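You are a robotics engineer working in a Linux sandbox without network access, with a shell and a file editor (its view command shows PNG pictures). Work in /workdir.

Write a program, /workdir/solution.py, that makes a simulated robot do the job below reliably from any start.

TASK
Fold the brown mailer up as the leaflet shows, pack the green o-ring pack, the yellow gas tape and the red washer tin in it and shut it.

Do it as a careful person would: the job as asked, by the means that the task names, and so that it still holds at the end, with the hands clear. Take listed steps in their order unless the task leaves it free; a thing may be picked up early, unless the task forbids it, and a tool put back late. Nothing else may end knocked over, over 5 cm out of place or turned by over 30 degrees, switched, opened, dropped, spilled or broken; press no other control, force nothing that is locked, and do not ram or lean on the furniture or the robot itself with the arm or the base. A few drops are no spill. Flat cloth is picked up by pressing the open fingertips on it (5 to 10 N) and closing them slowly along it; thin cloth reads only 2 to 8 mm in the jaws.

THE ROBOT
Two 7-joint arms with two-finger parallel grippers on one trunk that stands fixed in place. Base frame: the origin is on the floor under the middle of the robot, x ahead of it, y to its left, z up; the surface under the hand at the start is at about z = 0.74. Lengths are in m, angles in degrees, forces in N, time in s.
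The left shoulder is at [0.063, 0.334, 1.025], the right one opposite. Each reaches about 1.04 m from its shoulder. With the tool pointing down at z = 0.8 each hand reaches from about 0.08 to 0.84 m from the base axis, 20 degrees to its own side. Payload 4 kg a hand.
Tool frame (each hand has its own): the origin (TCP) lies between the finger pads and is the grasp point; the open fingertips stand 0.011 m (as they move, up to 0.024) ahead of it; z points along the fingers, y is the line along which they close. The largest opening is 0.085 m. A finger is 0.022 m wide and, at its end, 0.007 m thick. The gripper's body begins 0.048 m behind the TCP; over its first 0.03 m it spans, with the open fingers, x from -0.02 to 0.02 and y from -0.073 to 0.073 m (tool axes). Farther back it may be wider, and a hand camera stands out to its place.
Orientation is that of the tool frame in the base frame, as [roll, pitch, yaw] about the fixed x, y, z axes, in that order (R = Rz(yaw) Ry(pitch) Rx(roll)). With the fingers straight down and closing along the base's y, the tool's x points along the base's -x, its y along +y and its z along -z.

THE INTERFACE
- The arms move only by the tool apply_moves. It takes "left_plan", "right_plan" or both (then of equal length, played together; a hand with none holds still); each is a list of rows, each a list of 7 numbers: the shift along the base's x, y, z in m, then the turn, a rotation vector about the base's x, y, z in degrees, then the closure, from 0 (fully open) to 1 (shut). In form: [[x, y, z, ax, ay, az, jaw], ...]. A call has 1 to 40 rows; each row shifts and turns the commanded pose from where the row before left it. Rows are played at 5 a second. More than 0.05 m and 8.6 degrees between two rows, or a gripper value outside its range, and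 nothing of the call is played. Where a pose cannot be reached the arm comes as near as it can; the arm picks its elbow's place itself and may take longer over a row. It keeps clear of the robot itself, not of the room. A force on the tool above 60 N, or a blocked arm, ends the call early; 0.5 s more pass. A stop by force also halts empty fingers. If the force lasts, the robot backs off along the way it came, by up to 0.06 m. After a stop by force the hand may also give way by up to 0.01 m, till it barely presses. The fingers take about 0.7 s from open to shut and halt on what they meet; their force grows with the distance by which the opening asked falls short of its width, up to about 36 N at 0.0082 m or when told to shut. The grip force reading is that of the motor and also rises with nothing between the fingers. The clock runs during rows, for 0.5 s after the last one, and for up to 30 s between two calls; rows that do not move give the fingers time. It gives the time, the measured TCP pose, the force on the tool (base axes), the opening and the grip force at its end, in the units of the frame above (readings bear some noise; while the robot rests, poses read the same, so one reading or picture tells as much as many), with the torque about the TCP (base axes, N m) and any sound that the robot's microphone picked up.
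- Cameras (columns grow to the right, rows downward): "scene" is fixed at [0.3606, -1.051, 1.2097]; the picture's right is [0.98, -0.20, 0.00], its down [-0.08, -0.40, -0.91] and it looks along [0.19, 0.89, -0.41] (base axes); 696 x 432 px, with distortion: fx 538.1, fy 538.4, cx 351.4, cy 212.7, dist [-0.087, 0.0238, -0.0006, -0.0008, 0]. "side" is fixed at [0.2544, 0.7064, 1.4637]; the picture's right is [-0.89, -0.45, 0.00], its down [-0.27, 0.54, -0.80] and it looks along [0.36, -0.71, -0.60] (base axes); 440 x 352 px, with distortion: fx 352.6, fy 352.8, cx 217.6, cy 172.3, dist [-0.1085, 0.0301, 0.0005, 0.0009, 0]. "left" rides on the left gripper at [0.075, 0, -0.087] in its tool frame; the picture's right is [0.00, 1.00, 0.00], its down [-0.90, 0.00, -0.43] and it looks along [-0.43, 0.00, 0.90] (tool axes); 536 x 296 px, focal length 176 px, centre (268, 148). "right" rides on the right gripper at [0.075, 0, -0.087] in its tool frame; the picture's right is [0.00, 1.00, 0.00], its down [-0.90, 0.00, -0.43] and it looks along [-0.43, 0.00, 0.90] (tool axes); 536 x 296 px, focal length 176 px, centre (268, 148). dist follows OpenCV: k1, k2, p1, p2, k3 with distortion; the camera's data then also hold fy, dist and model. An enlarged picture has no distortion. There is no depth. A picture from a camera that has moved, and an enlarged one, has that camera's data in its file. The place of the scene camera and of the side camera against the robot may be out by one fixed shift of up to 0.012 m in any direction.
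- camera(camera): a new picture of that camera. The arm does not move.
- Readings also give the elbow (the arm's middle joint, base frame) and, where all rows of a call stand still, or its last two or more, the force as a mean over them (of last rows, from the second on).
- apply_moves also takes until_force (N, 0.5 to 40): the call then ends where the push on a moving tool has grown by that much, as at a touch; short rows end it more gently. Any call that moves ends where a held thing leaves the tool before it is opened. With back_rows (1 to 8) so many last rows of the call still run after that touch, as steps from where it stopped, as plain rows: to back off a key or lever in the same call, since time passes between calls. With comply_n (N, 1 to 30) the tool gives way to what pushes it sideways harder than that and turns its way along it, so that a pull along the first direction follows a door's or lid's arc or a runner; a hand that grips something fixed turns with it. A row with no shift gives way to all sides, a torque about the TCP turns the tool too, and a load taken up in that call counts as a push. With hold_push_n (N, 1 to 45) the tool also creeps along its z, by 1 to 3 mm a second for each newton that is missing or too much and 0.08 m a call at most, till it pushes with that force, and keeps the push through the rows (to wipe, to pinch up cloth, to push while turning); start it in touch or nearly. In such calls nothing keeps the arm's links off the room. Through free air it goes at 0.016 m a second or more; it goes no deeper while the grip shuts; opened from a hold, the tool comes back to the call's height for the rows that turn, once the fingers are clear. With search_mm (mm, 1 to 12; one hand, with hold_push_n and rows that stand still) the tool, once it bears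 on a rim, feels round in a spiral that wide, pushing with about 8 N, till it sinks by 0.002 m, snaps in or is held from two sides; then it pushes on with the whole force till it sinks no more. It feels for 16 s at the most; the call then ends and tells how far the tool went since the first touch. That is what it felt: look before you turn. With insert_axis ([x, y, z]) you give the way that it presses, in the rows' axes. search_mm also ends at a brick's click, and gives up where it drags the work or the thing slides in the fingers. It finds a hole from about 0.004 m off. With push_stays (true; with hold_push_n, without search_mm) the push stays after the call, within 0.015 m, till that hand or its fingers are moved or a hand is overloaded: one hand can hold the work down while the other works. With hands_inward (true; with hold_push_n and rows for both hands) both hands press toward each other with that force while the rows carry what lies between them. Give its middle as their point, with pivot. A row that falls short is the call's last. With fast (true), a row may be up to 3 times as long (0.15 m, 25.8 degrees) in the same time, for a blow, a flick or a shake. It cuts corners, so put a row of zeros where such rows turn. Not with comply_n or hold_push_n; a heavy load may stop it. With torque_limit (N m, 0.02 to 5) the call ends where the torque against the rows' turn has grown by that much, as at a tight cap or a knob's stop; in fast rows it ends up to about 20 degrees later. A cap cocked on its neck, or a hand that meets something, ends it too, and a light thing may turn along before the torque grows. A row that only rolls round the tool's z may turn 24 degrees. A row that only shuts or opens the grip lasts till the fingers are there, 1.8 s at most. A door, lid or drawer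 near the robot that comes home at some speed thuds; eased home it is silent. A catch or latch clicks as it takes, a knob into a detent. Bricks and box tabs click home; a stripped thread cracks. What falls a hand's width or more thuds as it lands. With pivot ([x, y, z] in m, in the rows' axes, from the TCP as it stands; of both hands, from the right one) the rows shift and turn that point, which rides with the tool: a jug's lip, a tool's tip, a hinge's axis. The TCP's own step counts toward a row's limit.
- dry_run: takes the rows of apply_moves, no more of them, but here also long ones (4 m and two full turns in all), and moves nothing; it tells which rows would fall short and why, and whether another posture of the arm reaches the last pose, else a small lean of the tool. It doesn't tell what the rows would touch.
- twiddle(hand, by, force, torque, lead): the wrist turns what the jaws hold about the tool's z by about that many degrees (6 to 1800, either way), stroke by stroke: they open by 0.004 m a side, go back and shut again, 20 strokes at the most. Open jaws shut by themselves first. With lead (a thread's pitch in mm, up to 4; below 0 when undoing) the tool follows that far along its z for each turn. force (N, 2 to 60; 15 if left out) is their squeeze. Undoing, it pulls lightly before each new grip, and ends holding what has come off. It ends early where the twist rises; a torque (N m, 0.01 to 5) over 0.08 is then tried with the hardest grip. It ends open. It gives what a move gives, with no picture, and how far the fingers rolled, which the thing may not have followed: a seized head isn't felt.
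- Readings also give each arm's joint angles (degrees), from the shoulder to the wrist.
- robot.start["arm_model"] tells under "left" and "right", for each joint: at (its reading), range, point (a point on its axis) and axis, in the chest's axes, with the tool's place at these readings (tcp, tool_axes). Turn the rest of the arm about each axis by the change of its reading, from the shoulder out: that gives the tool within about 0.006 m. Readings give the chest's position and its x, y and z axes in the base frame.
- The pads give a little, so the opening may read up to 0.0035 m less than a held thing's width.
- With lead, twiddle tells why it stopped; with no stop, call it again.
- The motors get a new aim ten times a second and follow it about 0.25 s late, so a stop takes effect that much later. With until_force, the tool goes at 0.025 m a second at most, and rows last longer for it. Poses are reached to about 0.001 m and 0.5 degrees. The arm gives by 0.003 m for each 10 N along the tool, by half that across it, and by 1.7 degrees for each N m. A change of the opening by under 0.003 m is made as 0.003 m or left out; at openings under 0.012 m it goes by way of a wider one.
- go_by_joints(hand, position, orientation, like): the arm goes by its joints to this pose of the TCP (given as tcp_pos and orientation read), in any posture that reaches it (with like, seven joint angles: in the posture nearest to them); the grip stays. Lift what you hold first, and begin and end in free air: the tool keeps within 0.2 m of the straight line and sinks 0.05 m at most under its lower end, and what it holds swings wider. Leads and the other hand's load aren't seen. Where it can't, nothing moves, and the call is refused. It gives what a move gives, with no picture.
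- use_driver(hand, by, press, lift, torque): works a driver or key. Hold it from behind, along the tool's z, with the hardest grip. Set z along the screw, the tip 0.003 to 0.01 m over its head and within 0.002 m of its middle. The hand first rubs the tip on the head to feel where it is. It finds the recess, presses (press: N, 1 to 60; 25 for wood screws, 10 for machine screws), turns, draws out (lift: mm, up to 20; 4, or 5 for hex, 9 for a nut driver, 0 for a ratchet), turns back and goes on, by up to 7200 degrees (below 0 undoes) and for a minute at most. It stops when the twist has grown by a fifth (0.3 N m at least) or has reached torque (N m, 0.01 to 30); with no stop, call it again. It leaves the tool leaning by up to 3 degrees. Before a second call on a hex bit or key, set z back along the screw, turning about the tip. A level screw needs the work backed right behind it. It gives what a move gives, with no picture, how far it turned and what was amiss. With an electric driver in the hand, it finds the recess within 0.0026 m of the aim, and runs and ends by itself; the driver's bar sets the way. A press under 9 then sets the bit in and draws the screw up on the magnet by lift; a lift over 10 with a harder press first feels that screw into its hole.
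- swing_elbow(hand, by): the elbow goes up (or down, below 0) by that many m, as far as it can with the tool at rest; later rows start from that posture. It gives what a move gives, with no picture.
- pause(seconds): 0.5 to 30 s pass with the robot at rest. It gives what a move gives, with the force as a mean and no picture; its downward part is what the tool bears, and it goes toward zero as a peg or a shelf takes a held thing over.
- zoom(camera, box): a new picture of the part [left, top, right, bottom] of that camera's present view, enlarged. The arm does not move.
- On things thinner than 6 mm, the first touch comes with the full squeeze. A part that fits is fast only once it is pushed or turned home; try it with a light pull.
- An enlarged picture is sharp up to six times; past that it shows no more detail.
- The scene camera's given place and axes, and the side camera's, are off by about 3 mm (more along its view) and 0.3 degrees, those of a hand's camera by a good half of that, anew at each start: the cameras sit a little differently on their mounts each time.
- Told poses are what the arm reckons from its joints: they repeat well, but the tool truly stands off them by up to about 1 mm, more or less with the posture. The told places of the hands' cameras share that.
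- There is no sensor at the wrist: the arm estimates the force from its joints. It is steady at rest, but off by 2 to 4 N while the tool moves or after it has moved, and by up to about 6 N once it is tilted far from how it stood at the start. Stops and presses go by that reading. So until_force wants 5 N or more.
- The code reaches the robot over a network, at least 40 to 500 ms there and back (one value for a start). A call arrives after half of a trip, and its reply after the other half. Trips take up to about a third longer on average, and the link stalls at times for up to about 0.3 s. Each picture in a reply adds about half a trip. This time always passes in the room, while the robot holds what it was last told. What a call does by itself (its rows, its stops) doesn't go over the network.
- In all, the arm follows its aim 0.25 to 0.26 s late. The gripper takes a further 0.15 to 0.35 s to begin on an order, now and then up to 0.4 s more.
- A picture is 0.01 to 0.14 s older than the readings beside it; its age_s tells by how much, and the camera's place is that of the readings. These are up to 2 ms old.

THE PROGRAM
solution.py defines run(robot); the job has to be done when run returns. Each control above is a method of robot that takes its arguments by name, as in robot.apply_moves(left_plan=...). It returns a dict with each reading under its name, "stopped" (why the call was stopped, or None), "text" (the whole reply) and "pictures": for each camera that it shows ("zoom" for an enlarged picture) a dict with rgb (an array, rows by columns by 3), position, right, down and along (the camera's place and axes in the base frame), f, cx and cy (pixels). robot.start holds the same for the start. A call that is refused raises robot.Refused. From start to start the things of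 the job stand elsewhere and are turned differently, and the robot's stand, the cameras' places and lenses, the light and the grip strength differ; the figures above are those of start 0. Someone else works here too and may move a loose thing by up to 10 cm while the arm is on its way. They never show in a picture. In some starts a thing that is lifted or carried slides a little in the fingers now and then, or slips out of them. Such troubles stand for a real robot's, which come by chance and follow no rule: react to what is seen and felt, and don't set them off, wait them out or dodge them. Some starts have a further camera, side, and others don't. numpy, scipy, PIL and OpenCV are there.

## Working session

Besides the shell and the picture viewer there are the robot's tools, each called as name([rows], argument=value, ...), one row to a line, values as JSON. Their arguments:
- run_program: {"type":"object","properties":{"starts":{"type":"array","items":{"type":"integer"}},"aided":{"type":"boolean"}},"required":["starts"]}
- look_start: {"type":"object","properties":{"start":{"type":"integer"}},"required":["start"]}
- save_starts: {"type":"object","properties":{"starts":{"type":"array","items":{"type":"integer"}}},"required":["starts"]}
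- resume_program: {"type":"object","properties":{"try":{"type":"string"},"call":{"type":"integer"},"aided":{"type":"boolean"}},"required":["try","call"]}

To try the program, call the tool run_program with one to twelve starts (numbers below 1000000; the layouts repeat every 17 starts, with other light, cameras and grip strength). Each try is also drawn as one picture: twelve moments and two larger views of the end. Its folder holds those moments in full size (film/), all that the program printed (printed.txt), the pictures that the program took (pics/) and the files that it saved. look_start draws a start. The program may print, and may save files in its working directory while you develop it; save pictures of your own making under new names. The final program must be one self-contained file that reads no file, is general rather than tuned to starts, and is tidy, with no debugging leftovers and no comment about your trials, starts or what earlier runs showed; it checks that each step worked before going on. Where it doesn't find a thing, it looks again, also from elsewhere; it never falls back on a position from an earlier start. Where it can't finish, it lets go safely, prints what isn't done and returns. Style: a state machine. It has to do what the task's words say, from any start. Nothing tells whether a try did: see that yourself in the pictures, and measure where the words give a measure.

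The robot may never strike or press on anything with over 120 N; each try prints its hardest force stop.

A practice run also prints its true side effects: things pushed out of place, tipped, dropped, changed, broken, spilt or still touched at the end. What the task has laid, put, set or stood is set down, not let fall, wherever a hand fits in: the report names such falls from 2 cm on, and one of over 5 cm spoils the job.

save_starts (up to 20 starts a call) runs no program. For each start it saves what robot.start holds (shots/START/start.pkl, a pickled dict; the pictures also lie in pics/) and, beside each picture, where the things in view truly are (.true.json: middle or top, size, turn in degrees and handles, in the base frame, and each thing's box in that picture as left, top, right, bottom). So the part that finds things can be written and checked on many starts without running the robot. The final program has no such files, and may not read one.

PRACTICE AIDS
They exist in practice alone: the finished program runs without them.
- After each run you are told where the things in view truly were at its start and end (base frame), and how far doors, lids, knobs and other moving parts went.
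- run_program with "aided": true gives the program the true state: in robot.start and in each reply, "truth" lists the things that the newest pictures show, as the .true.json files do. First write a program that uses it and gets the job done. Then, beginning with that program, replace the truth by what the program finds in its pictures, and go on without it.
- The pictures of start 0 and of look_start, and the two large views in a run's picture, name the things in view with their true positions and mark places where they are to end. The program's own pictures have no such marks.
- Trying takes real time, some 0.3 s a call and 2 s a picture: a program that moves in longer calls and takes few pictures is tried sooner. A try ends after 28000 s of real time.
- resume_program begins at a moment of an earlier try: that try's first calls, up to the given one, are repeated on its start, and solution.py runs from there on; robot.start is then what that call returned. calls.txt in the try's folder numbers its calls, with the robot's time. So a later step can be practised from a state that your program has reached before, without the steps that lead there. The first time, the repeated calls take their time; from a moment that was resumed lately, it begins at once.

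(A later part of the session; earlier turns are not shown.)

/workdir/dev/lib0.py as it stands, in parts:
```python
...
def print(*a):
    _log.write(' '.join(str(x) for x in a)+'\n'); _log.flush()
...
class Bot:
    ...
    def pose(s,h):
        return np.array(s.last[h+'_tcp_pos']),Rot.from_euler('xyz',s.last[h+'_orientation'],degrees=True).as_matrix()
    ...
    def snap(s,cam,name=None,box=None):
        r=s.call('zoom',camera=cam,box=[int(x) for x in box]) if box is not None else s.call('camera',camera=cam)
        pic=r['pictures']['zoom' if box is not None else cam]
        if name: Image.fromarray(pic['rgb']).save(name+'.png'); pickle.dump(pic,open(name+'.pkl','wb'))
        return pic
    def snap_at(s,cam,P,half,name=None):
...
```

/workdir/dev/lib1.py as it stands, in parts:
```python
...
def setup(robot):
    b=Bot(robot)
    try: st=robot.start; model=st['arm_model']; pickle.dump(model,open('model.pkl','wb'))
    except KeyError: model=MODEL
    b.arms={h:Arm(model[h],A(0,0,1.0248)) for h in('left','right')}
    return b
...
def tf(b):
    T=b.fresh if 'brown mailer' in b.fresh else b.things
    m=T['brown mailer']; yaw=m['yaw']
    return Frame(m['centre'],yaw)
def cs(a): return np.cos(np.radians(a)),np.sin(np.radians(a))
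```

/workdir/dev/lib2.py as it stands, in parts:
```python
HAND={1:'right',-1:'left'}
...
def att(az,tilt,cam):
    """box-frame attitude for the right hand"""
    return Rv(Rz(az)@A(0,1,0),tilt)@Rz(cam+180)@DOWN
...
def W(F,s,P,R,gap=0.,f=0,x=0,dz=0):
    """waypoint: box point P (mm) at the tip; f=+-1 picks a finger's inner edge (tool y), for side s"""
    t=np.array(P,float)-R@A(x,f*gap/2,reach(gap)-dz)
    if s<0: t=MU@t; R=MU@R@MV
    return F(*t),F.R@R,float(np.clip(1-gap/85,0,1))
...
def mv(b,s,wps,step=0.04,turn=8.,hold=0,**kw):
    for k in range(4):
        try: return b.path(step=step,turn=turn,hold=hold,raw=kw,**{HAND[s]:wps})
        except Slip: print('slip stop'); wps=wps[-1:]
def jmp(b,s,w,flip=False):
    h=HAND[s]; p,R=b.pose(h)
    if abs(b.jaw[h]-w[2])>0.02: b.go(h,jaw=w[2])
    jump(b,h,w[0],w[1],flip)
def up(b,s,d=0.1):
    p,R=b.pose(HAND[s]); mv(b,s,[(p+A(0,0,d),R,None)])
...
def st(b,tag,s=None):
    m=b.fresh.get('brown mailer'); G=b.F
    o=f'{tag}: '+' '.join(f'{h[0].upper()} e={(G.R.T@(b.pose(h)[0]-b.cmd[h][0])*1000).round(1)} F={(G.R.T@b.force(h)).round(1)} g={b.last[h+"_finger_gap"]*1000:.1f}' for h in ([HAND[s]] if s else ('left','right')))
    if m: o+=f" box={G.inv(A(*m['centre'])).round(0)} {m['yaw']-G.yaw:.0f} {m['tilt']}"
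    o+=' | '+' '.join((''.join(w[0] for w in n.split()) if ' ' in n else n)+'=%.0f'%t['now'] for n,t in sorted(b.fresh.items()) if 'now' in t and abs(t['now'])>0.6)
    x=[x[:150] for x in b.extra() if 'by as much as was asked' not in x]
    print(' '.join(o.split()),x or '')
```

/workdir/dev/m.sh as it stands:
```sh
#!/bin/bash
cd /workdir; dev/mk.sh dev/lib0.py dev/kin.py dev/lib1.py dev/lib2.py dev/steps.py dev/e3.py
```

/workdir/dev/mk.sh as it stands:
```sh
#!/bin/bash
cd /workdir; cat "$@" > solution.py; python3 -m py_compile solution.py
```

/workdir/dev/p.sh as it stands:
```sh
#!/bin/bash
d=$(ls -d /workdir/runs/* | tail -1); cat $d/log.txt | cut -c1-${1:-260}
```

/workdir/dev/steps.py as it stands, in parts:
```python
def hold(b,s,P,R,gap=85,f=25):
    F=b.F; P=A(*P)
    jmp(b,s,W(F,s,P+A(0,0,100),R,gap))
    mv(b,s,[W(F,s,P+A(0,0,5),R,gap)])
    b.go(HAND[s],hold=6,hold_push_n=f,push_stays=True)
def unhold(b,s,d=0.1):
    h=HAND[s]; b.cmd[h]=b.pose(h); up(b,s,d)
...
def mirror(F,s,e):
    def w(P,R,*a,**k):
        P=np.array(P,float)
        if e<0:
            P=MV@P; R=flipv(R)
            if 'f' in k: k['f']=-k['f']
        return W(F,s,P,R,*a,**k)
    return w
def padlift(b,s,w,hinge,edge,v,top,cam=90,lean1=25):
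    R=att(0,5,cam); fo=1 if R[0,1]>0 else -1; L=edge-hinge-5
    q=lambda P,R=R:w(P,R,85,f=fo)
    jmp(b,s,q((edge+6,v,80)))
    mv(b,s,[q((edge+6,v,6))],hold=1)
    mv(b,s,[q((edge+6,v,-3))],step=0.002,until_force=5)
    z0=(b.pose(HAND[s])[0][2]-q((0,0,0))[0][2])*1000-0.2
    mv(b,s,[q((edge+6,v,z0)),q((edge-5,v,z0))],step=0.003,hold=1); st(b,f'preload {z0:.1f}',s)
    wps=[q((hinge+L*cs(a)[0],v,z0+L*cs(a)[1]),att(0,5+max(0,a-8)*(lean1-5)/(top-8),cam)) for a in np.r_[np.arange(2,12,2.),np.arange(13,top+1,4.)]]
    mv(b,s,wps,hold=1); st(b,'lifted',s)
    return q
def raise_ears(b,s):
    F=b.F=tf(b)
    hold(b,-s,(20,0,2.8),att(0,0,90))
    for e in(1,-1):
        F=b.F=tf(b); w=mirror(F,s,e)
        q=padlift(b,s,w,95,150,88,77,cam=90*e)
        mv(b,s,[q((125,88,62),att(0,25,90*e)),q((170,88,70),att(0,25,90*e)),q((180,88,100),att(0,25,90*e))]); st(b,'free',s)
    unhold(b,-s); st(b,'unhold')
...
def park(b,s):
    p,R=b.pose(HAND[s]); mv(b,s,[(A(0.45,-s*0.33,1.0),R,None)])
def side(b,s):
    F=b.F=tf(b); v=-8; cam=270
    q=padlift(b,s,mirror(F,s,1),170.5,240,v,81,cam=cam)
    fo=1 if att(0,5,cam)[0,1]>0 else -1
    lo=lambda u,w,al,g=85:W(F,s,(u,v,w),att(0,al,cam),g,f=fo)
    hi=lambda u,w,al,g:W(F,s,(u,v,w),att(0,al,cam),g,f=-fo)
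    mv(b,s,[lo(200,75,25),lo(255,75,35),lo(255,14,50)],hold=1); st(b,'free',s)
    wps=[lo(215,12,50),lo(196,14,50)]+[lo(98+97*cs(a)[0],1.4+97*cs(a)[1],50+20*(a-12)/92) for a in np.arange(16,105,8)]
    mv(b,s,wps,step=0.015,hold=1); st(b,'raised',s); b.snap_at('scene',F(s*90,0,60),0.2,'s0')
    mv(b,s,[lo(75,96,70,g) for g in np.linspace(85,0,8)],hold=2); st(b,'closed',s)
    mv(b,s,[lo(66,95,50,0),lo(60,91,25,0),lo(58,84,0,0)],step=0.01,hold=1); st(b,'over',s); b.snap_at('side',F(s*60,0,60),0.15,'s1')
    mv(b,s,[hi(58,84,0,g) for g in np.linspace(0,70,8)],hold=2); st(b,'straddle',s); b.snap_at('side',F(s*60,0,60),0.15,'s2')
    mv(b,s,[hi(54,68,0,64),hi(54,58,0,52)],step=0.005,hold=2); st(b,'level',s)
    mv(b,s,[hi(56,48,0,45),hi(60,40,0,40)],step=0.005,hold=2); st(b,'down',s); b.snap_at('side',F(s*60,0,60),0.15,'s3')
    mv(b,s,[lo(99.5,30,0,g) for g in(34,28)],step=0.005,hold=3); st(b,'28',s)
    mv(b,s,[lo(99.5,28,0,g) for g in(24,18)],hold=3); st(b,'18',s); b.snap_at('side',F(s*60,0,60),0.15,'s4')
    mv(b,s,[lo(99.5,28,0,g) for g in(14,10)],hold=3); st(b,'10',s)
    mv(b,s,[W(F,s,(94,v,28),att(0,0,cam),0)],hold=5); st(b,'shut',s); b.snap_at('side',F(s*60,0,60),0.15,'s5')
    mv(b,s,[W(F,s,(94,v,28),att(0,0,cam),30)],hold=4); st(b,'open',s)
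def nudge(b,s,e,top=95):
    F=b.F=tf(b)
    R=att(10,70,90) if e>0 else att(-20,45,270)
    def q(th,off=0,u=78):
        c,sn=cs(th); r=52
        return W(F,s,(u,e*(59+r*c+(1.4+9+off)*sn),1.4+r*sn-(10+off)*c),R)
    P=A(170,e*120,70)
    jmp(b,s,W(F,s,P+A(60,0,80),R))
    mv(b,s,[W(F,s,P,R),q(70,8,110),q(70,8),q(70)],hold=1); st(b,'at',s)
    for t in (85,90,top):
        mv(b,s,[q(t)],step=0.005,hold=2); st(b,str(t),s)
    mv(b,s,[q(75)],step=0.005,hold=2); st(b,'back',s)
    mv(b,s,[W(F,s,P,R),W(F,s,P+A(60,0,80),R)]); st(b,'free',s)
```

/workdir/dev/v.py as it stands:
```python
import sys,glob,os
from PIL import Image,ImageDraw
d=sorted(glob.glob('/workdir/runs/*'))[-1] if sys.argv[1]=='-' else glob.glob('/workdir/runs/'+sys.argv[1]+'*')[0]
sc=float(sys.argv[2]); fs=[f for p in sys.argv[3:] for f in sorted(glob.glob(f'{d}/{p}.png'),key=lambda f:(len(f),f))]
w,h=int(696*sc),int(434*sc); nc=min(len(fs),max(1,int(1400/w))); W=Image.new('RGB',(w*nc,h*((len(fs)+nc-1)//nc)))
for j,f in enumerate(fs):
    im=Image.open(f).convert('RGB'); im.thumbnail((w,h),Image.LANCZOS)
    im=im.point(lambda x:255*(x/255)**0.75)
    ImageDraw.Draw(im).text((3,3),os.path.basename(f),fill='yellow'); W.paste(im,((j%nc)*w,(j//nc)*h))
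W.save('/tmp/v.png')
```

View /tmp/v.png

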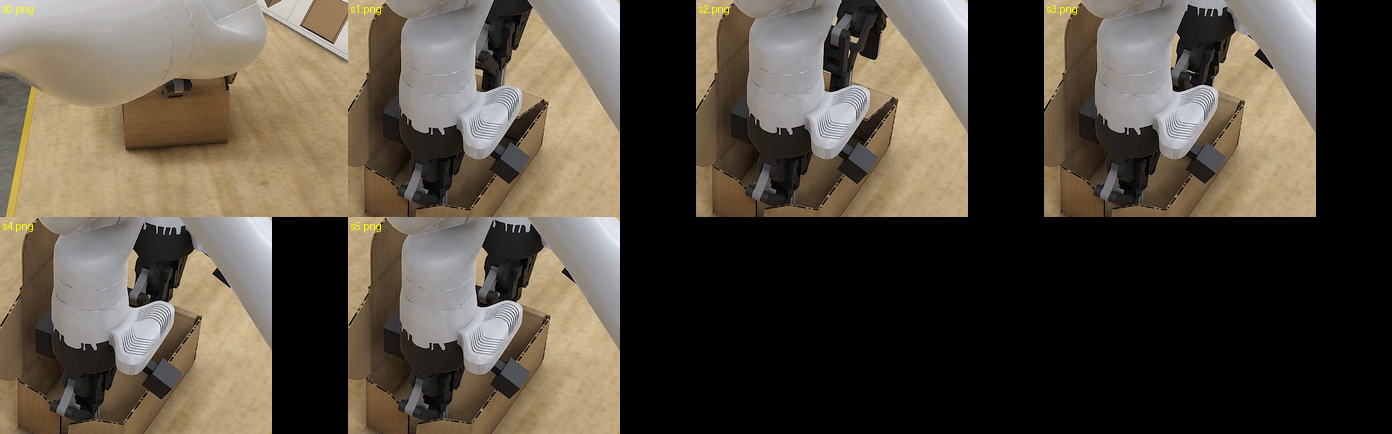

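```bash
cd /workdir; cat runs/030_start1/printed.txt | head; python3 - <<'E'
import json,glob
f=sorted(glob.glob('/workdir/shots/1/pics/*.true.json'))[0]
for t in json.load(open(f)) if isinstance(json.load(open(f)),list) else json.load(open(f)).get('things',[]):
    if 'inner' in t['name'] or t['name']=='brown mailer': print(t)
E
```

```text
{'name': 'brown mailer', 'centre': [0.564, -0.061, 0.741], 'size': [0.196, 0.118, 0.003], 'yaw': -89.0, 'tilt': 0, 'foot_top_z': [0.74, 0.743], 'box': [172, 119, 256, 164]}
{'name': 'brown mailer left inner wall', 'centre': [0.559, 0.147, 0.741], 'handles': [[0.558, 0.173, 0.741]], 'moves': 'turns', 'axis': [1.0, 0.02, 0.0], 'pivot': [0.56, 0.113, 0.741], 'now': 0.0, 'shut_open': [90.0, 0.0], 'box': [285, 120, 314, 161]}
{'name': 'brown mailer right inner wall', 'centre': [0.568, -0.269, 0.741], 'handles': [[0.569, -0.295, 0.741]], 'moves': 'turns', 'axis': [-1.0, -0.02, 0.0], 'pivot': [0.568, -0.235, 0.741], 'now': 0.0, 'shut_open': [90.0, 0.0], 'box': [115, 124, 155, 164]}
```

```bash
cd /workdir; cat > dev/e3.py <<'E'
def main(robot):
    b=setup(robot); F=b.F=tf(b); s=1; v=-8; cam=270
    fo=1 if att(0,5,cam)[0,1]>0 else -1
    lo=lambda u,w,al,g=85:W(F,s,(u,v,w),att(0,al,cam),g,f=fo)
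    mv(b,s,[lo(102,28,0,38)],hold=3); mv(b,s,[lo(102,7,0,38)],hold=1,step=0.01); st(b,'low')
    mv(b,s,[lo(100,7,0,g) for g in(32,26,20)],hold=3); st(b,'20',s)
    mv(b,s,[lo(100,7,0,g) for g in(16,12)],hold=3); st(b,'12',s)
    p=lambda al:W(F,s,(94.5,v,7),att(0,al,cam),0)
    mv(b,s,[p(0)],hold=3); st(b,'shut',s)
    for al in(4,8,0,-4,6,0):
        mv(b,s,[p(al)],turn=2,hold=2); st(b,f'rock {al}',s)
    mv(b,s,[W(F,s,(94,v,7),att(0,0,cam),40)],hold=4); st(b,'open',s)
    up(b,s,0.12); b.snap('right','s0'); st(b,'up')
    print('calls',b.n)
E
dev/m.sh; tail -1 runs/030_start1/calls.txt
```

```text
163 428.8 s apply_moves
```

resume_program(try="030_start1", call=163, aided=true)

```text
start 1: the program ran to its end; ended at 451 s after 15 calls; force stops 0; side effects: mailer is still touched; picture: runs/031_start1/film.png
truly, at the start (base frame, m): brown mailer middle [0.564, -0.061, 0.741], turned -89.0 degrees; green o-ring pack middle [0.703, -0.289, 0.748], turned 65.0 degrees; brown mailer inside top [0.568, -0.061, 0.743], turned -89.0 degrees; yellow gas tape middle [0.573, -0.407, 0.748], turned -91.0 degrees; red washer tin middle [0.624, 0.303, 0.748], turned 99.0 degrees; brown mailer left front ear middle [0.469, 0.058, 0.741], turned to -0.0 degrees (shut 90.0, open 0.0); brown mailer left outer wall middle [0.561, 0.072, 0.741], turned to -0.0 degrees (shut 90.0, open 0.0); brown mailer left wall top middle [0.56, 0.11, 0.741], turned to 0.0 degrees (shut 90.0, open 0.0); brown mailer left inner wall middle [0.559, 0.147, 0.741], turned to 0.0 degrees (shut 90.0, open 0.0); brown mailer front wall middle [0.47, -0.063, 0.741], turned to 0.0 degrees (shut 90.0, open 0.0); brown mailer right inner wall middle [0.568, -0.269,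 0.741], turned to 0.0 degrees (shut 90.0, open 0.0); brown mailer right front ear middle [0.474, -0.184, 0.741], turned to -0.0 degrees (shut 90.0, open 0.0); brown mailer right wall top middle [0.568, -0.232, 0.741], turned to 0.0 degrees (shut 90.0, open 0.0); brown mailer right outer wall middle [0.567, -0.194, 0.741], turned to -0.0 degrees (shut 90.0, open 0.0); brown mailer left back ear middle [0.653, 0.062, 0.741], turned to 0.0 degrees (shut 90.0, open 0.0); brown mailer back wall middle [0.657, -0.059, 0.741], turned to -0.0 degrees (shut 90.0, open 0.0)
truly, at the end (base frame, m): brown mailer middle [0.533, 0.0, 0.741], turned -90.0 degrees; green o-ring pack middle [0.703, -0.289, 0.748], turned 65.0 degrees; brown mailer inside top [0.537, 0.0, 0.743], turned -90.0 degrees; yellow gas tape middle [0.573, -0.407, 0.748], turned -91.0 degrees; red washer tin middle [0.624, 0.303, 0.748], turned 99.0 degrees; brown mailer left front ear middle [0.499, 0.103, 0.775], turned to 72.8 degrees (shut 90.0, open 0.0); brown mailer left back ear middle [0.567, 0.099, 0.776], turned to 81.7 degrees (shut 90.0, open 0.0); brown mailer left outer wall middle [0.533, 0.133, 0.742], turned to 0.3 degrees (shut 90.0, open 0.0); brown mailer right lid wing middle [0.597, -0.113, 0.868], turned to 0.1 degrees (shut 90.0, open 0.0); brown mailer right wall top middle [0.533, -0.095, 0.811], turned to 81.5 degrees (shut 90.0, open 0.0); brown mailer front wall middle [0.473, 0.0, 0.776], turned to 88.2 degrees (shut 90.0, open 0.0); brown mailer back wall middle [0.594, 0.0, 0.776], turned to 88.1 degrees (shut 90.0, open 0.0); brown mailer right inner wall middle [0.533, -0.091, 0.778], turned to 97.8 degrees (shut 90.0, open 0.0); brown mailer left wall top middle [0.533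, 0.171, 0.742], turned to 0.5 degrees (shut 90.0, open 0.0); brown mailer right outer wall middle [0.533, -0.098, 0.776], turned to 89.6 degrees (shut 90.0, open 0.0); brown mailer right front ear middle [0.5, -0.095, 0.775], turned to 89.5 degrees (shut 90.0, open 0.0)
truly, parts that move: brown mailer left front ear turns from 90 (shut) to 0 (open) degrees: -0 at the start, -0 to 88.4 on the way, 72.8 at the end; brown mailer left outer wall turns from 90 (shut) to 0 (open) degrees: -0 at the start, -0 to 0.7 on the way, 0.3 at the end; brown mailer left wall top turns from 90 (shut) to 0 (open) degrees: 0 at the start, 0 to 0.5 on the way, 0.5 at the end; brown mailer left inner wall turns from 90 (shut) to 0 (open) degrees: 0 at the start, 0 to 0.1 on the way, 0.1 at the end; brown mailer front wall turns from 90 (shut) to 0 (open) degrees: 0 at the start, 0 to 92.3 on the way, 88.2 at the end; brown mailer right inner wall turns from 90 (shut) to 0 (open) degrees: 0 at the start, 0 to 100.9 on the way, 97.8 at the end; brown mailer right front ear turns from 90 (shut) to 0 (open) degrees: -0 at the start, -0 to 90 on the way, 89.5 at the end; brown mailer right wall top turns from 90 (shut) to 0 (open) degrees: 0 at the start, 0 to 98.2 on the way, 81.5 at the end
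```

```bash
cd /workdir; dev/p.sh | sed 's/l[bf]e=[0-9]* //g'; python3 dev/v.py - 0.8 's?' 'fail'
```

```text
low: L e=[0. 0. 0.] F=[-1.2 -2.3 25. ] g=0.0 R e=[ 2.2 0.6 -1. ] F=[ 1. -1.6 0.9] g=38.0 box=[0. 0. 1.] 0 0 | bw=88 fw=88 rbe=90 rfe=90 riw=70 row=90 rwt=88 
20: R e=[-0.2 -0.3 0.1] F=[-3. -0.8 0.2] g=20.4 box=[0. 0. 1.] 0 0 | bw=88 fw=88 rbe=90 rfe=90 riw=94 row=90 rwt=77 
slip stop
12: R e=[0.2 0.3 0.2] F=[-0.8 -1.2 -0.5] g=12.0 box=[0. 0. 1.] 0 0 | bw=88 fw=88 rbe=90 rfe=90 riw=99 row=90 rwt=80 
shut: R e=[ 0.6 -0. 0.5] F=[ 1.8 -1. 2.7] g=9.2 box=[0. 0. 1.] 0 0 | bw=88 fw=88 rbe=90 rfe=90 riw=100 row=90 rwt=81 ['heard: click, click']
rock 4: R e=[-0.6 0. 0.6] F=[-1.5 0.9 0.4] g=10.0 box=[0. 0. 1.] 0 0 | bw=88 fw=88 rbe=90 rfe=90 riw=100 row=90 rwt=80 
rock 8: R e=[-2.2 0. 0.7] F=[-5.2 -0.4 -0.5] g=12.0 box=[0. 0. 1.] 0 0 | bw=88 fw=88 rbe=90 rfe=90 riw=101 row=90 rwt=79 
rock 0: R e=[ 0.6 -0. 0.4] F=[ 2.3 -1.4 -0.3] g=9.2 box=[0. 0. 1.] 0 0 | bw=88 fw=88 rbe=90 rfe=90 riw=100 row=90 rwt=81 
rock -4: R e=[1.5 0.1 1.1] F=[ 6.1 -1.8 2. ] g=10.0 box=[0. 0. 2.] 0 0 | bw=88 fw=88 rbe=90 rfe=90 riw=99 row=90 rwt=82 
rock 6: R e=[-1.3 0.3 0.7] F=[-4.1 2. -0.8] g=10.8 box=[0. 0. 1.] 0 0 | bw=88 fw=88 rbe=90 rfe=90 riw=100 row=90 rwt=80 
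rock 0: R e=[0.7 0.3 0.7] F=[ 1.7 -1.8 2.6] g=9.2 box=[0. 0. 1.] 0 0 | bw=88 fw=88 rbe=90 rfe=90 riw=99 row=90 rwt=81 
open: R e=[0.1 0.1 0.2] F=[ 1. -0.5 0.4] g=40.0 box=[0. 0. 1.] 0 0 | bw=88 fw=88 rbe=90 rfe=90 riw=98 row=90 rwt=82 
up: L e=[0. 0.3 0. ] F=[-1.4 -2.3 25.6] g=0.0 R e=[0.3 0.1 0.2] F=[ 1. -1.3 -0.7] g=40.0 box=[0. 0. 1.] 0 0 | bw=88 fw=88 rfe=90 riw=98 row=90 rwt=82 
calls 15
```

```bash
cd /workdir; python3 - <<'E'
s=open('dev/steps.py').read()
old=s[s.index("def side("):s.index("def nudge(")]
new='''def side(b,s):
    F=b.F=tf(b); v=-8; cam=270
    hold(b,-s,(70,-15,2.8),att(0,0,0),gap=0,f=30); st(b,'hold'); F=b.F=tf(b)
    q=padlift(b,s,mirror(F,s,1),170.5,240,v,81,cam=cam)
    fo=1 if att(0,5,cam)[0,1]>0 else -1
    lo=lambda u,w,al,g=85:W(F,s,(u,v,w),att(0,al,cam),g,f=fo)
    hi=lambda u,w,al,g:W(F,s,(u,v,w),att(0,al,cam),g,f=-fo)
    mv(b,s,[lo(200,75,25),lo(255,75,35),lo(255,13,50)],hold=1); st(b,'free',s)
    rho=lambda a:np.interp(a,[5,35,75],[122,118,97])
    wps=[lo(220,12,50)]+[lo(98+rho(a)*cs(a)[0],1.4+rho(a)*cs(a)[1],np.interp(a,[5,25],[50,70])) for a in np.arange(8,105,8)]
    mv(b,s,wps[:5],step=0.015,hold=1); st(b,'half')
    mv(b,s,wps[5:],step=0.015,hold=1); st(b,'raised'); F=b.F=tf(b)
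    mv(b,s,[lo(75,96,70,g) for g in np.linspace(85,0,8)],hold=2); st(b,'closed',s)
    mv(b,s,[lo(66,95,50,0),lo(60,91,25,0),lo(58,84,0,0)],step=0.01,hold=1); st(b,'over',s)
    mv(b,s,[hi(58,84,0,g) for g in np.linspace(0,70,8)],hold=2); st(b,'straddle',s)
    mv(b,s,[hi(54,68,0,64),hi(54,58,0,52)],step=0.005,hold=2); st(b,'level',s)
    mv(b,s,[hi(56,48,0,47),hi(60,40,0,42)],step=0.005,hold=2); st(b,'down',s)
    mv(b,s,[lo(102,28,0,38),lo(102,7,0,38)],hold=1,step=0.01); st(b,'low',s)
    mv(b,s,[lo(100,7,0,g) for g in(32,26,20,16,12)],hold=1); st(b,'12',s)
    mv(b,s,[W(F,s,(94.5,v,7),att(0,0,cam),0)],hold=4); st(b,'shut',s)
    mv(b,s,[W(F,s,(94,v,7),att(0,0,cam),30)],hold=4); st(b,'open',s)
    up(b,s,0.14); unhold(b,-s,0.15)
'''
open('dev/steps.py','w').write(s.replace(old,new))
E
cat > dev/e3.py <<'E'
def main(robot):
    b=setup(robot); F=b.F=tf(b)
    unhold(b,-1,0.15); park(b,-1)
    side(b,-1)
    park(b,1); park(b,-1)
    b.snap_at('side',F(0,0,60),0.2,'s0'); b.snap_at('scene',F(0,0,100),0.25,'s1'); st(b,'end')
    print('calls',b.n)
E
dev/m.sh; tail -1 runs/031_start1/calls.txt
```

```text
178 451.4 s camera
```

resume_program(try="031_start1", call=178, aided=true)

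```text
start 1: the program ran to its end; ended at 525 s after 32 calls; force stops 0; side effects: none; picture: runs/032_start1/film.png
truly, at the start (base frame, m): brown mailer middle [0.564, -0.061, 0.741], turned -89.0 degrees; green o-ring pack middle [0.703, -0.289, 0.748], turned 65.0 degrees; brown mailer inside top [0.568, -0.061, 0.743], turned -89.0 degrees; yellow gas tape middle [0.573, -0.407, 0.748], turned -91.0 degrees; red washer tin middle [0.624, 0.303, 0.748], turned 99.0 degrees; brown mailer left front ear middle [0.469, 0.058, 0.741], turned to -0.0 degrees (shut 90.0, open 0.0); brown mailer left outer wall middle [0.561, 0.072, 0.741], turned to -0.0 degrees (shut 90.0, open 0.0); brown mailer left wall top middle [0.56, 0.11, 0.741], turned to 0.0 degrees (shut 90.0, open 0.0); brown mailer left inner wall middle [0.559, 0.147, 0.741], turned to 0.0 degrees (shut 90.0, open 0.0); brown mailer front wall middle [0.47, -0.063, 0.741], turned to 0.0 degrees (shut 90.0, open 0.0); brown mailer right inner wall middle [0.568, -0.269, 0.741], turned to 0.0 degrees (shut 90.0, open 0.0); brown mailer right front ear middle [0.474, -0.184, 0.741], turned to -0.0 degrees (shut 90.0, open 0.0); brown mailer right wall top middle [0.568, -0.232, 0.741], turned to 0.0 degrees (shut 90.0, open 0.0); brown mailer right outer wall middle [0.567, -0.194, 0.741], turned to -0.0 degrees (shut 90.0, open 0.0); brown mailer left back ear middle [0.653, 0.062, 0.741], turned to 0.0 degrees (shut 90.0, open 0.0); brown mailer back wall middle [0.657, -0.059, 0.741], turned to -0.0 degrees (shut 90.0, open 0.0)
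truly, at the end (base frame, m): brown mailer middle [0.533, 0.0, 0.741], turned -90.0 degrees; green o-ring pack middle [0.703, -0.289, 0.748], turned 65.0 degrees; brown mailer inside top [0.537, 0.0, 0.743], turned -90.0 degrees; yellow gas tape middle [0.573, -0.407, 0.748], turned -91.0 degrees; red washer tin middle [0.624, 0.303, 0.748], turned 99.0 degrees; brown mailer left inner wall middle [0.534, 0.2, 0.766], turned to 38.8 degrees (shut 90.0, open 0.0); brown mailer right lid wing middle [0.595, -0.113, 0.868], turned to 0.1 degrees (shut 90.0, open 0.0); brown mailer left lid wing middle [0.597, 0.113, 0.868], turned to 0.0 degrees (shut 90.0, open 0.0); brown mailer right wall top middle [0.532, -0.095, 0.811], turned to 81.6 degrees (shut 90.0, open 0.0); brown mailer left wall top middle [0.534, 0.171, 0.744], turned to -1.0 degrees (shut 90.0, open 0.0); brown mailer right front ear middle [0.498, -0.095, 0.776], turned to 89.5 degrees (shut 90.0, open 0.0); brown mailer right outer wall middle [0.532, -0.098, 0.776], turned to 89.6 degrees (shut 90.0, open 0.0); brown mailer right inner wall middle [0.532, -0.091, 0.778], turned to 97.8 degrees (shut 90.0, open 0.0); brown mailer left front ear middle [0.499, 0.096, 0.776], turned to 88.2 degrees (shut 90.0, open 0.0); brown mailer left outer wall middle [0.533, 0.133, 0.743], turned to 2.3 degrees (shut 90.0, open 0.0); brown mailer left back ear middle [0.567, 0.099, 0.775], turned to 81.8 degrees (shut 90.0, open 0.0)
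truly, parts that move: brown mailer left front ear turns from 90 (shut) to 0 (open) degrees: -0 at the start, -0 to 89.9 on the way, 88.2 at the end; brown mailer left outer wall turns from 90 (shut) to 0 (open) degrees: -0 at the start, -0 to 9.6 on the way, 2.3 at the end; brown mailer left wall top turns from 90 (shut) to 0 (open) degrees: 0 at the start, -1 to 9 on the way, -1 at the end; brown mailer left inner wall turns from 90 (shut) to 0 (open) degrees: 0 at the start, 0 to 78 on the way, 38.8 at the end; brown mailer front wall turns from 90 (shut) to 0 (open) degrees: 0 at the start, 0 to 88.2 on the way, 87.7 at the end; brown mailer right inner wall turns from 90 (shut) to 0 (open) degrees: 0 at the start, 0 to 100.9 on the way, 97.8 at the end; brown mailer right front ear turns from 90 (shut) to 0 (open) degrees: -0 at the start, -0 to 89.9 on the way, 89.5 at the end; brown mailer right wall top turns from 90 (shut) to 0 (open) degrees: 0 at the start, 0 to 88.5 on the way, 81.6 at the end
```

```bash
cd /workdir; dev/p.sh | sed 's/r[bf]e=[0-9]* //g;s/r[iow][iwt]=[0-9]* //g'; python3 dev/v.py - 1 's?' 'fail'
```

```text
hold: L e=[ -2.5 -4.3 -12.8] F=[-0.1 1.6 -0.7] g=0.0 R e=[0. 0. 0.] F=[ 3. -8.6 22. ] g=0.0 box=[-0. -1. 1.] 0 0 | bw=88 fw=88 lbe=82 lfe=73 
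preload 0.5: L e=[-4.9 1.2 -0.2] F=[-7.2 -0.4 3.1] g=85.6 box=[0. 0. 1.] 0 0 | bw=88 fw=88 lbe=82 lfe=73 
lifted: L e=[-0.8 0.5 0.2] F=[-1.2 0.4 2.2] g=86.0 box=[0. 0. 1.] 0 0 | bw=88 fw=88 lbe=82 lfe=73 liw=78 lwt=9 
free: L e=[-0.5 0.5 -0.5] F=[ 0.4 2.3 -0.3] g=85.3 box=[0. 0. 1.] 0 0 | bw=88 fw=88 lfe=73 liw=37 
half: L e=[-0.3 0.5 -0.4] F=[-2.2 0.6 -0.5] g=85.3 R e=[-0.2 0.3 0. ] F=[ 4. -10.8 29.3] g=0.0 box=[0. 0. 1.] 0 0 | bw=88 fw=88 lbe=82 lfe=73 liw=49 low=10 lwt=4 
raised: L e=[-0.5 0.6 -0.4] F=[-0.5 1.8 -0.1] g=85.3 R e=[-0.2 0.4 0. ] F=[ 4.3 -11.4 30.6] g=0.0 box=[0. 0. 1.] 0 0 | bw=88 fw=88 lbe=82 lfe=73 
closed: L e=[-0.5 1. -0.6] F=[0.4 2.2 0.6] g=0.0 box=[0. 0. 1.] 0 0 | bw=88 fw=88 lbe=82 lfe=73 low=2 lwt=-1 
over: L e=[ 0.3 0.2 -0.1] F=[-0.5 1.4 0.7] g=0.0 box=[0. 0. 1.] 0 0 | bw=88 fw=88 lbe=82 lfe=73 low=2 
straddle: L e=[-0.3 0.7 -0.3] F=[0.1 0.2 0.9] g=70.4 box=[0. 0. 1.] 0 0 | bw=88 fw=88 lbe=82 lfe=73 low=2 lwt=-1 
level: L e=[-0.3 0.2 -0.7] F=[-0.8 2. 0.5] g=52.8 box=[0. 0. 1.] 0 0 | bw=88 fw=88 lbe=82 lfe=77 low=2 lwt=-1 
down: L e=[-0.3 0.8 -0.4] F=[ 0. 1.6 -0. ] g=41.6 box=[0. 0. 1.] 0 0 | bw=88 fw=88 lbe=82 lfe=85 liw=39 low=2 lwt=-1 
low: L e=[ 0.3 0.3 -0.4] F=[-0.2 1.4 0.2] g=38.4 box=[0. 0. 1.] 0 0 | bw=88 fw=88 lbe=82 lfe=85 liw=39 low=2 lwt=-1 
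12: L e=[ 0.2 0.9 -0.2] F=[0. 0.8 0.3] g=12.0 box=[0. 1. 1.] 0 0 | bw=88 fw=88 lbe=82 lfe=88 liw=39 low=2 lwt=-1 
shut: L e=[-0.5 0.8 -0.1] F=[-1.4 0.2 1.4] g=3.2 box=[0. 1. 1.] 0 0 | bw=88 fw=88 lbe=82 lfe=90 liw=39 low=2 lwt=-1 
open: L e=[0. 0.3 0.1] F=[-0. 1.1 0.7] g=30.0 box=[0. 1. 1.] 0 0 | bw=88 fw=88 lbe=82 lfe=88 liw=39 low=2 lwt=-1 
end: L e=[ 0.3 0.4 -0.5] F=[0.8 1.4 1.1] g=30.0 R e=[ -0.7 -1.6 -15.9] F=[ 0.7 -0.5 0.1] g=0.0 box=[0. 1. 1.] 0 0 | lbe=82 lfe=88 liw=39 low=2 lwt=-1 
calls 32
```

```bash
cd /workdir; python3 - <<'E'
s=open('dev/steps.py').read()
old=s[s.index("    mv(b,s,[lo(200,75,25),lo(255,75,35),lo(255,13,50)]"):s.index("    mv(b,s,wps[:5]")]
new='''    mv(b,s,[lo(200,75,25),lo(255,75,35),lo(255,13,64)],hold=1); st(b,'free',s)
    wps=[lo(204,13,64)]+[lo(98+97*cs(a)[0],1.4+97*cs(a)[1],np.interp(a,[10,25],[64,70])) for a in np.arange(16,105,8)]
'''
open('dev/steps.py','w').write(s.replace(old,new))
E
dev/m.sh
```

```text
(no output)
```

resume_program(try="031_start1", call=178, aided=true)

```text
start 1: the program ran to its end; ended at 524 s after 32 calls; force stops 0; side effects: none; picture: runs/033_start1/film.png
truly, at the start (base frame, m): brown mailer middle [0.564, -0.061, 0.741], turned -89.0 degrees; green o-ring pack middle [0.703, -0.289, 0.748], turned 65.0 degrees; brown mailer inside top [0.568, -0.061, 0.743], turned -89.0 degrees; yellow gas tape middle [0.573, -0.407, 0.748], turned -91.0 degrees; red washer tin middle [0.624, 0.303, 0.748], turned 99.0 degrees; brown mailer left front ear middle [0.469, 0.058, 0.741], turned to -0.0 degrees (shut 90.0, open 0.0); brown mailer left outer wall middle [0.561, 0.072, 0.741], turned to -0.0 degrees (shut 90.0, open 0.0); brown mailer left wall top middle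 [0.56, 0.11, 0.741], turned to 0.0 degrees (shut 90.0, open 0.0); brown mailer left inner wall middle [0.559, 0.147, 0.741], turned to 0.0 degrees (shut 90.0, open 0.0); brown mailer front wall middle [0.47, -0.063, 0.741], turned to 0.0 degrees (shut 90.0, open 0.0); brown mailer right inner wall middle [0.568, -0.269, 0.741], turned to 0.0 degrees (shut 90.0, open 0.0); brown mailer right front ear middle [0.474, -0.184, 0.741], turned to -0.0 degrees (shut 90.0, open 0.0); brown mailer right wall top middle [0.568, -0.232, 0.741], turned to 0.0 degrees (shut 90.0, open 0.0); brown mailer right outer wall middle [0.567, -0.194, 0.741], turned to -0.0 degrees (shut 90.0, open 0.0); brown mailer left back ear middle [0.653, 0.062, 0.741], turned to 0.0 degrees (shut 90.0, open 0.0); brown mailer back wall middle [0.657, -0.059, 0.741], turned to -0.0 degrees (shut 90.0, open 0.0)
truly, at the end (base frame, m): brown mailer middle [0.532, 0.001, 0.741], turned -90.0 degrees; green o-ring pack middle [0.703, -0.289, 0.748], turned 65.0 degrees; brown mailer inside top [0.536, 0.001, 0.743], turned -90.0 degrees; yellow gas tape middle [0.573, -0.407, 0.748], turned -91.0 degrees; red washer tin middle [0.624, 0.303, 0.748], turned 99.0 degrees; brown mailer left wall top middle [0.531, 0.143, 0.799], turned to 28.9 degrees (shut 90.0, open 0.0); brown mailer right lid wing middle [0.596, -0.111, 0.868], turned to 0.1 degrees (shut 90.0, open 0.0); brown mailer left lid wing middle [0.594, 0.114, 0.868], turned to 0.0 degrees (shut 90.0, open 0.0); brown mailer left inner wall middle [0.532, 0.113, 0.816], turned to 75.7 degrees (shut 90.0, open 0.0); brown mailer right wall top middle [0.533, -0.094, 0.811], turned to 81.6 degrees (shut 90.0, open 0.0); brown mailer right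 front ear middle [0.499, -0.094, 0.776], turned to 89.5 degrees (shut 90.0, open 0.0); brown mailer left outer wall middle [0.531, 0.121, 0.769], turned to 51.4 degrees (shut 90.0, open 0.0); brown mailer right outer wall middle [0.533, -0.097, 0.776], turned to 89.6 degrees (shut 90.0, open 0.0); brown mailer left front ear middle [0.498, 0.097, 0.776], turned to 88.2 degrees (shut 90.0, open 0.0); brown mailer right inner wall middle [0.533, -0.09, 0.778], turned to 97.8 degrees (shut 90.0, open 0.0); brown mailer right back ear middle [0.566, -0.094, 0.775], turned to 89.5 degrees (shut 90.0, open 0.0)
truly, parts that move: brown mailer left front ear turns from 90 (shut) to 0 (open) degrees: -0 at the start, -0 to 90 on the way, 88.2 at the end; brown mailer left outer wall turns from 90 (shut) to 0 (open) degrees: -0 at the start, -0 to 90.5 on the way, 51.4 at the end; brown mailer left wall top turns from 90 (shut) to 0 (open) degrees: 0 at the start, 0 to 57.8 on the way, 28.9 at the end; brown mailer left inner wall turns from 90 (shut) to 0 (open) degrees: 0 at the start, 0 to 139.4 on the way, 75.7 at the end; brown mailer front wall turns from 90 (shut) to 0 (open) degrees: 0 at the start, 0 to 88.2 on the way, 87.6 at the end; brown mailer right inner wall turns from 90 (shut) to 0 (open) degrees: 0 at the start, 0 to 97.8 on the way, 97.8 at the end; brown mailer right front ear turns from 90 (shut) to 0 (open) degrees: -0 at the start, -0 to 89.5 on the way, 89.5 at the end; brown mailer right wall top turns from 90 (shut) to 0 (open) degrees: 0 at the start, 0 to 81.6 on the way, 81.6 at the end
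```

```bash
cd /workdir; dev/p.sh | sed 's/r[bf]e=[0-9]* //g;s/r[iow][iwt]=[0-9]* //g'; python3 dev/v.py - 1 's?' 'fail'
```

```text
hold: L e=[ -2.5 -4.2 -12.8] F=[ 0.1 1.8 -0.6] g=0.0 R e=[0. 0. 0.] F=[ 2.3 -7.4 21.8] g=0.0 box=[-0. -1. 1.] 0 0 | bw=88 fw=88 lbe=82 lfe=73 
preload 0.6: L e=[-4.9 0.7 -0.4] F=[-8.7 1.7 1. ] g=85.6 box=[0. 0. 1.] 0 0 | bw=88 fw=88 lbe=82 lfe=73 
lifted: L e=[ 0.1 0.4 -0.4] F=[-1.2 0.6 -0.4] g=85.3 box=[0. 0. 1.] 0 0 | fw=88 lbe=82 lfe=73 liw=70 low=4 lwt=10 
free: L e=[ 0.8 0.7 -0.3] F=[-0.7 1.4 -0.3] g=85.3 box=[0. 0. 1.] 0 0 | bw=88 fw=88 liw=34 
half: L e=[ 0.4 0.1 -0.6] F=[-1.9 1.6 -1. ] g=85.3 R e=[-0.1 0.2 0. ] F=[ 3.3 -9.9 29.4] g=0.0 box=[0. 0. 1.] 0 0 | bw=88 fw=86 lfe=73 liw=55 low=22 lwt=8 
raised: L e=[0.4 0.1 0.2] F=[-1.7 1.7 2. ] g=85.3 R e=[-0.1 0.3 0. ] F=[ 3.3 -9.7 29.6] g=0.0 box=[0. 0. 1.] 0 0 | bw=88 fw=87 liw=62 low=85 lwt=9 
closed: L e=[ 0.5 -0.1 0.2] F=[0.1 2.5 3. ] g=0.0 box=[0. 0. 1.] 0 0 | fw=87 lbe=89 lfe=89 liw=64 low=83 lwt=9 
over: L e=[0.5 0.3 0.6] F=[0.8 1.5 2.1] g=0.0 box=[0. 0. 1.] 0 0 | fw=87 lbe=90 lfe=90 liw=71 low=90 lwt=11 
straddle: L e=[0.5 0.2 0.1] F=[1.1 1. 2.7] g=70.8 box=[0. 0. 1.] 0 0 | fw=88 lbe=89 lfe=89 liw=77 low=86 lwt=10 
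level: L e=[ 0.6 -0.1 0.2] F=[-0.7 1. 2.2] g=52.8 box=[0. 0. 1.] 0 0 | fw=88 lbe=90 lfe=90 liw=103 low=90 lwt=11 
down: L e=[0.6 0.2 0.4] F=[-0.1 1.4 2.1] g=42.3 box=[0. 0. 1.] 0 0 | bw=88 fw=88 lbe=89 lfe=89 liw=125 low=88 lwt=10 
low: L e=[-0.4 0.3 1. ] F=[0. 0.6 4. ] g=38.4 box=[0. 0. 1.] 0 0 | bw=88 fw=88 lbe=90 lfe=90 liw=139 low=90 lwt=13 
12: L e=[ 0.5 -0.2 -2.1] F=[ 2.4 2.1 -4.4] g=12.4 box=[0. 0. 2.] 0 0 | bw=88 fw=88 lbe=90 lfe=90 liw=125 low=90 lwt=51 
shut: L e=[-0.3 0.3 -1.7] F=[-0.9 0.4 -5.2] g=9.2 box=[0. 1. 2.] 0 0 | bw=88 fw=88 lbe=90 lfe=90 liw=122 low=90 lwt=58 
open: L e=[0.7 0.4 0.4] F=[2. 2.1 0.6] g=30.0 box=[0. 1. 1.] 0 0 | bw=88 fw=88 lbe=90 lfe=90 liw=122 low=90 lwt=46 
end: L e=[ 0.8 -0.1 -0.3] F=[0.6 1.6 0.3] g=30.0 R e=[ 1.2 -1.3 -16.9] F=[ 0.4 -1.7 1.3] g=0.0 box=[-1. 0. 1.] 0 0 | lfe=88 liw=76 low=51 lwt=29 
calls 32
```

```bash
cd /workdir; tail -12 runs/033_start1/calls.txt; sed -i "s/    o=f'{tag}: '+/    o=f'#{b.n} {tag}: '+/" dev/lib2.py
cat > dev/e3.py <<'E'
def main(robot):
    b=setup(robot); F=b.F=tf(b); s=-1; v=-8; cam=270
    fo=1 if att(0,5,cam)[0,1]>0 else -1
    lo=lambda u,w,al,g=85:W(F,s,(u,v,w),att(0,al,cam),g,f=fo)
    st(b,'start',s)
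    mv(b,s,[lo(101,22,0,38)],hold=1)
    mv(b,s,[lo(100,w,0,g) for g,w in((32,20),(26,18),(20,15),(16,12),(12,9),(12,6),(12,4))],hold=1); st(b,'12',s)
    mv(b,s,[lo(100,12,0,18)],hold=2); st(b,'18',s)
    mv(b,s,[lo(100,w,0,g) for g,w in((14,12),(12,10),(12,8),(12,6),(12,4))],hold=1); st(b,'12',s)
    p=lambda w,al=0,g=0:W(F,s,(94.5,v,w),att(0,al,cam),g)
    mv(b,s,[p(4)],hold=3); st(b,'shut',s)
    mv(b,s,[p(0)],hold=2); st(b,'push',s)
    mv(b,s,[p(0,-6)],hold=2); st(b,'rock',s)
    mv(b,s,[p(4,0)],hold=2); st(b,'back',s)
    mv(b,s,[p(4,0,20)],hold=4); st(b,'open',s)
E
dev/m.sh
```

```text
199 509.3 s apply_moves
200 511.1 s apply_moves
201 512.7 s apply_moves
202 515.2 s apply_moves
203 516.6 s apply_moves
204 518.8 s apply_moves
205 521.7 s apply_moves
206 523.7 s apply_moves
207 523.9 s camera
208 524.0 s zoom
209 524.2 s camera
210 524.4 s zoom
```

resume_program(try="033_start1", call=198, aided=true)

```text
start 1: the program ran to its end; ended at 524 s after 10 calls; force stops 0; side effects: mailer is still touched; mailer left inner is still touched; mailer front is still touched; picture: runs/034_start1/film.png
truly, at the start (base frame, m): brown mailer middle [0.564, -0.061, 0.741], turned -89.0 degrees; green o-ring pack middle [0.703, -0.289, 0.748], turned 65.0 degrees; brown mailer inside top [0.568, -0.061, 0.743], turned -89.0 degrees; yellow gas tape middle [0.573, -0.407, 0.748], turned -91.0 degrees; red washer tin middle [0.624, 0.303, 0.748], turned 99.0 degrees; brown mailer left front ear middle [0.469, 0.058, 0.741], turned to -0.0 degrees (shut 90.0, open 0.0); brown mailer left outer wall middle [0.561, 0.072, 0.741], turned to -0.0 degrees (shut 90.0, open 0.0); brown mailer left wall top middle [0.56, 0.11, 0.741], turned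 to 0.0 degrees (shut 90.0, open 0.0); brown mailer left inner wall middle [0.559, 0.147, 0.741], turned to 0.0 degrees (shut 90.0, open 0.0); brown mailer front wall middle [0.47, -0.063, 0.741], turned to 0.0 degrees (shut 90.0, open 0.0); brown mailer right inner wall middle [0.568, -0.269, 0.741], turned to 0.0 degrees (shut 90.0, open 0.0); brown mailer right front ear middle [0.474, -0.184, 0.741], turned to -0.0 degrees (shut 90.0, open 0.0); brown mailer right wall top middle [0.568, -0.232, 0.741], turned to 0.0 degrees (shut 90.0, open 0.0); brown mailer right outer wall middle [0.567, -0.194, 0.741], turned to -0.0 degrees (shut 90.0, open 0.0); brown mailer left back ear middle [0.653, 0.062, 0.741], turned to 0.0 degrees (shut 90.0, open 0.0); brown mailer back wall middle [0.657, -0.059, 0.741], turned to -0.0 degrees (shut 90.0, open 0.0)
truly, at the end (base frame, m): brown mailer middle [0.533, 0.0, 0.741], turned -90.0 degrees; green o-ring pack middle [0.703, -0.289, 0.748], turned 65.0 degrees; brown mailer inside top [0.537, 0.0, 0.743], turned -90.0 degrees; yellow gas tape middle [0.573, -0.407, 0.748], turned -91.0 degrees; red washer tin middle [0.624, 0.303, 0.748], turned 99.0 degrees; brown mailer left outer wall middle [0.534, 0.098, 0.776], turned to 90.1 degrees (shut 90.0, open 0.0); brown mailer left inner wall middle [0.534, 0.089, 0.781], turned to 119.4 degrees (shut 90.0, open 0.0); brown mailer left front ear middle [0.5, 0.095, 0.776], turned to 89.7 degrees (shut 90.0, open 0.0); brown mailer right inner wall middle [0.533, -0.091, 0.778], turned to 97.8 degrees (shut 90.0, open 0.0); brown mailer right outer wall middle [0.533, -0.098, 0.776], turned to 89.6 degrees (shut 90.0, open 0.0); brown mailer left back ear middle [0.568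, 0.095, 0.775], turned to 89.7 degrees (shut 90.0, open 0.0); brown mailer left wall top middle [0.534, 0.095, 0.813], turned to 54.3 degrees (shut 90.0, open 0.0); brown mailer right wall top middle [0.533, -0.095, 0.811], turned to 81.6 degrees (shut 90.0, open 0.0); brown mailer right back ear middle [0.566, -0.095, 0.775], turned to 89.5 degrees (shut 90.0, open 0.0); brown mailer front wall middle [0.473, 0.001, 0.776], turned to 87.5 degrees (shut 90.0, open 0.0); brown mailer back wall middle [0.593, 0.0, 0.776], turned to 88.4 degrees (shut 90.0, open 0.0)
truly, parts that move: brown mailer left front ear turns from 90 (shut) to 0 (open) degrees: -0 at the start, -0 to 90 on the way, 89.7 at the end; brown mailer left outer wall turns from 90 (shut) to 0 (open) degrees: -0 at the start, -0 to 90.4 on the way, 90.1 at the end; brown mailer left wall top turns from 90 (shut) to 0 (open) degrees: 0 at the start, 0 to 60.6 on the way, 54.3 at the end; brown mailer left inner wall turns from 90 (shut) to 0 (open) degrees: 0 at the start, 0 to 139.6 on the way, 119.4 at the end; brown mailer front wall turns from 90 (shut) to 0 (open) degrees: 0 at the start, 0 to 88.2 on the way, 87.5 at the end; brown mailer right inner wall turns from 90 (shut) to 0 (open) degrees: 0 at the start, 0 to 97.8 on the way, 97.8 at the end; brown mailer right front ear turns from 90 (shut) to 0 (open) degrees: -0 at the start, -0 to -0 on the way, -0 at the end; brown mailer right wall top turns from 90 (shut) to 0 (open) degrees: 0 at the start, 0 to 81.6 on the way, 81.6 at the end
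```

```bash
cd /workdir; dev/p.sh | sed 's/r[bf]e=[0-9]* //g;s/r[iow][iwt]=[0-9]* //g'
```

```text
#0 start: L e=[0. 0. 0.] F=[-0.1 1.4 2.1] g=42.3 box=[0. 0. 1.] 0 0 | bw=88 fw=88 lbe=89 lfe=89 liw=125 low=88 lwt=10 
slip stop
#3 12: L e=[-0.1 -0.2 0.6] F=[ 0.1 -0.3 2.7] g=11.2 box=[0. 0. 1.] 0 0 | bw=88 fw=88 lbe=90 lfe=90 liw=121 low=90 lwt=57 
#4 18: L e=[0.5 0.3 0.2] F=[ 0.9 0.9 -1.6] g=18.4 box=[0. 1. 1.] 0 0 | bw=88 fw=88 lbe=90 lfe=90 liw=124 low=90 lwt=46 
#5 12: L e=[-0.6 0.7 3.6] F=[-0.5 0.6 6. ] g=10.0 box=[0. 1. 1.] 0 0 | bw=88 fw=88 lbe=90 lfe=90 liw=122 low=90 lwt=57 
#6 shut: L e=[-0.2 0.4 3.2] F=[-1. 1. 6.8] g=9.2 box=[0. 1. 1.] 0 0 | bw=88 fw=88 lbe=90 lfe=90 liw=120 low=90 lwt=59 
#7 push: L e=[-0.2 0.4 7.1] F=[-2.2 -0.8 12.5] g=9.2 box=[0. 1. 1.] 0 0 | bw=88 fw=88 lbe=90 lfe=90 liw=120 low=90 lwt=60 
#8 rock: L e=[-2.2 1.4 6.8] F=[-7.4 -2.3 12.7] g=10.8 box=[0. 1. 1.] 0 0 | bw=88 fw=88 lbe=90 lfe=90 liw=119 low=90 lwt=61 
#9 back: L e=[-0.3 1.9 2.7] F=[-0.1 1.9 5.2] g=9.2 box=[0. 1. 1.] 0 0 | bw=88 fw=88 lbe=90 lfe=90 liw=119 low=90 lwt=60 
#10 open: L e=[ 0.6 0.2 -0.2] F=[1.3 0.9 0.8] g=20.0 box=[0. 1. 1.] 0 0 | bw=88 fw=88 lbe=90 lfe=90 liw=119 low=90 lwt=54 
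```

```bash
cd /workdir; python3 - <<'E'
s=open('dev/steps.py').read()
old=s[s.index("def padlift("):s.index("def raise_ears(")]
new='''def padlift(b,s,w,hinge,edge,v,top,cam=90,lean1=25,shrink=0,da=4.):
    R=att(0,5,cam); fo=1 if R[0,1]>0 else -1
    q=lambda P,R=R:w(P,R,85,f=fo)
    jmp(b,s,q((edge+6,v,80)))
    mv(b,s,[q((edge+6,v,6))],hold=1)
    mv(b,s,[q((edge+6,v,-3))],step=0.002,until_force=5)
    z0=(b.pose(HAND[s])[0][2]-q((0,0,0))[0][2])*1000-0.2
    mv(b,s,[q((edge+6,v,z0)),q((edge-5,v,z0))],step=0.003,hold=1); st(b,f'preload {z0:.1f}',s)
    L=lambda a:edge-hinge-5-shrink*a/top
    wps=[q((hinge+L(a)*cs(a)[0],v,z0+L(a)*cs(a)[1]),att(0,5+max(0,a-2*da)*(lean1-5)/(top-2*da),cam)) for a in np.r_[np.arange(1,6)*da/2,np.arange(3.25*da,top+1,da)]]
    for k in range(0,len(wps),4): mv(b,s,wps[k:k+4],hold=1); st(b,'lifted',s)
    return q
'''
s=s.replace(old,new)
s=s.replace("q=padlift(b,s,mirror(F,s,1),170.5,240,v,81,cam=cam)","q=padlift(b,s,mirror(F,s,1),98,240,v,30,cam=cam,lean1=18,shrink=2,da=2.)")
s=s.replace("mv(b,s,[lo(200,75,25),lo(255,75,35),lo(255,13,64)]","mv(b,s,[lo(240,68,20),lo(255,60,35),lo(255,13,64)]")
s=s.replace("hold(b,-s,(70,-15,2.8),att(0,0,0),gap=0,f=30)","hold(b,-s,(70,-13,2.8),att(0,0,0),gap=0,f=22)")
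open('dev/steps.py','w').write(s)
E
cat > dev/e3.py <<'E'
def main(robot):
    b=setup(robot); F=b.F=tf(b)
    unhold(b,-1,0.15); park(b,-1)
    side(b,-1)
    park(b,1); park(b,-1)
    b.snap_at('side',F(0,0,60),0.2,'s0'); b.snap_at('scene',F(0,0,100),0.25,'s1'); st(b,'end')
E
dev/m.sh
```

```text
(no output)
```

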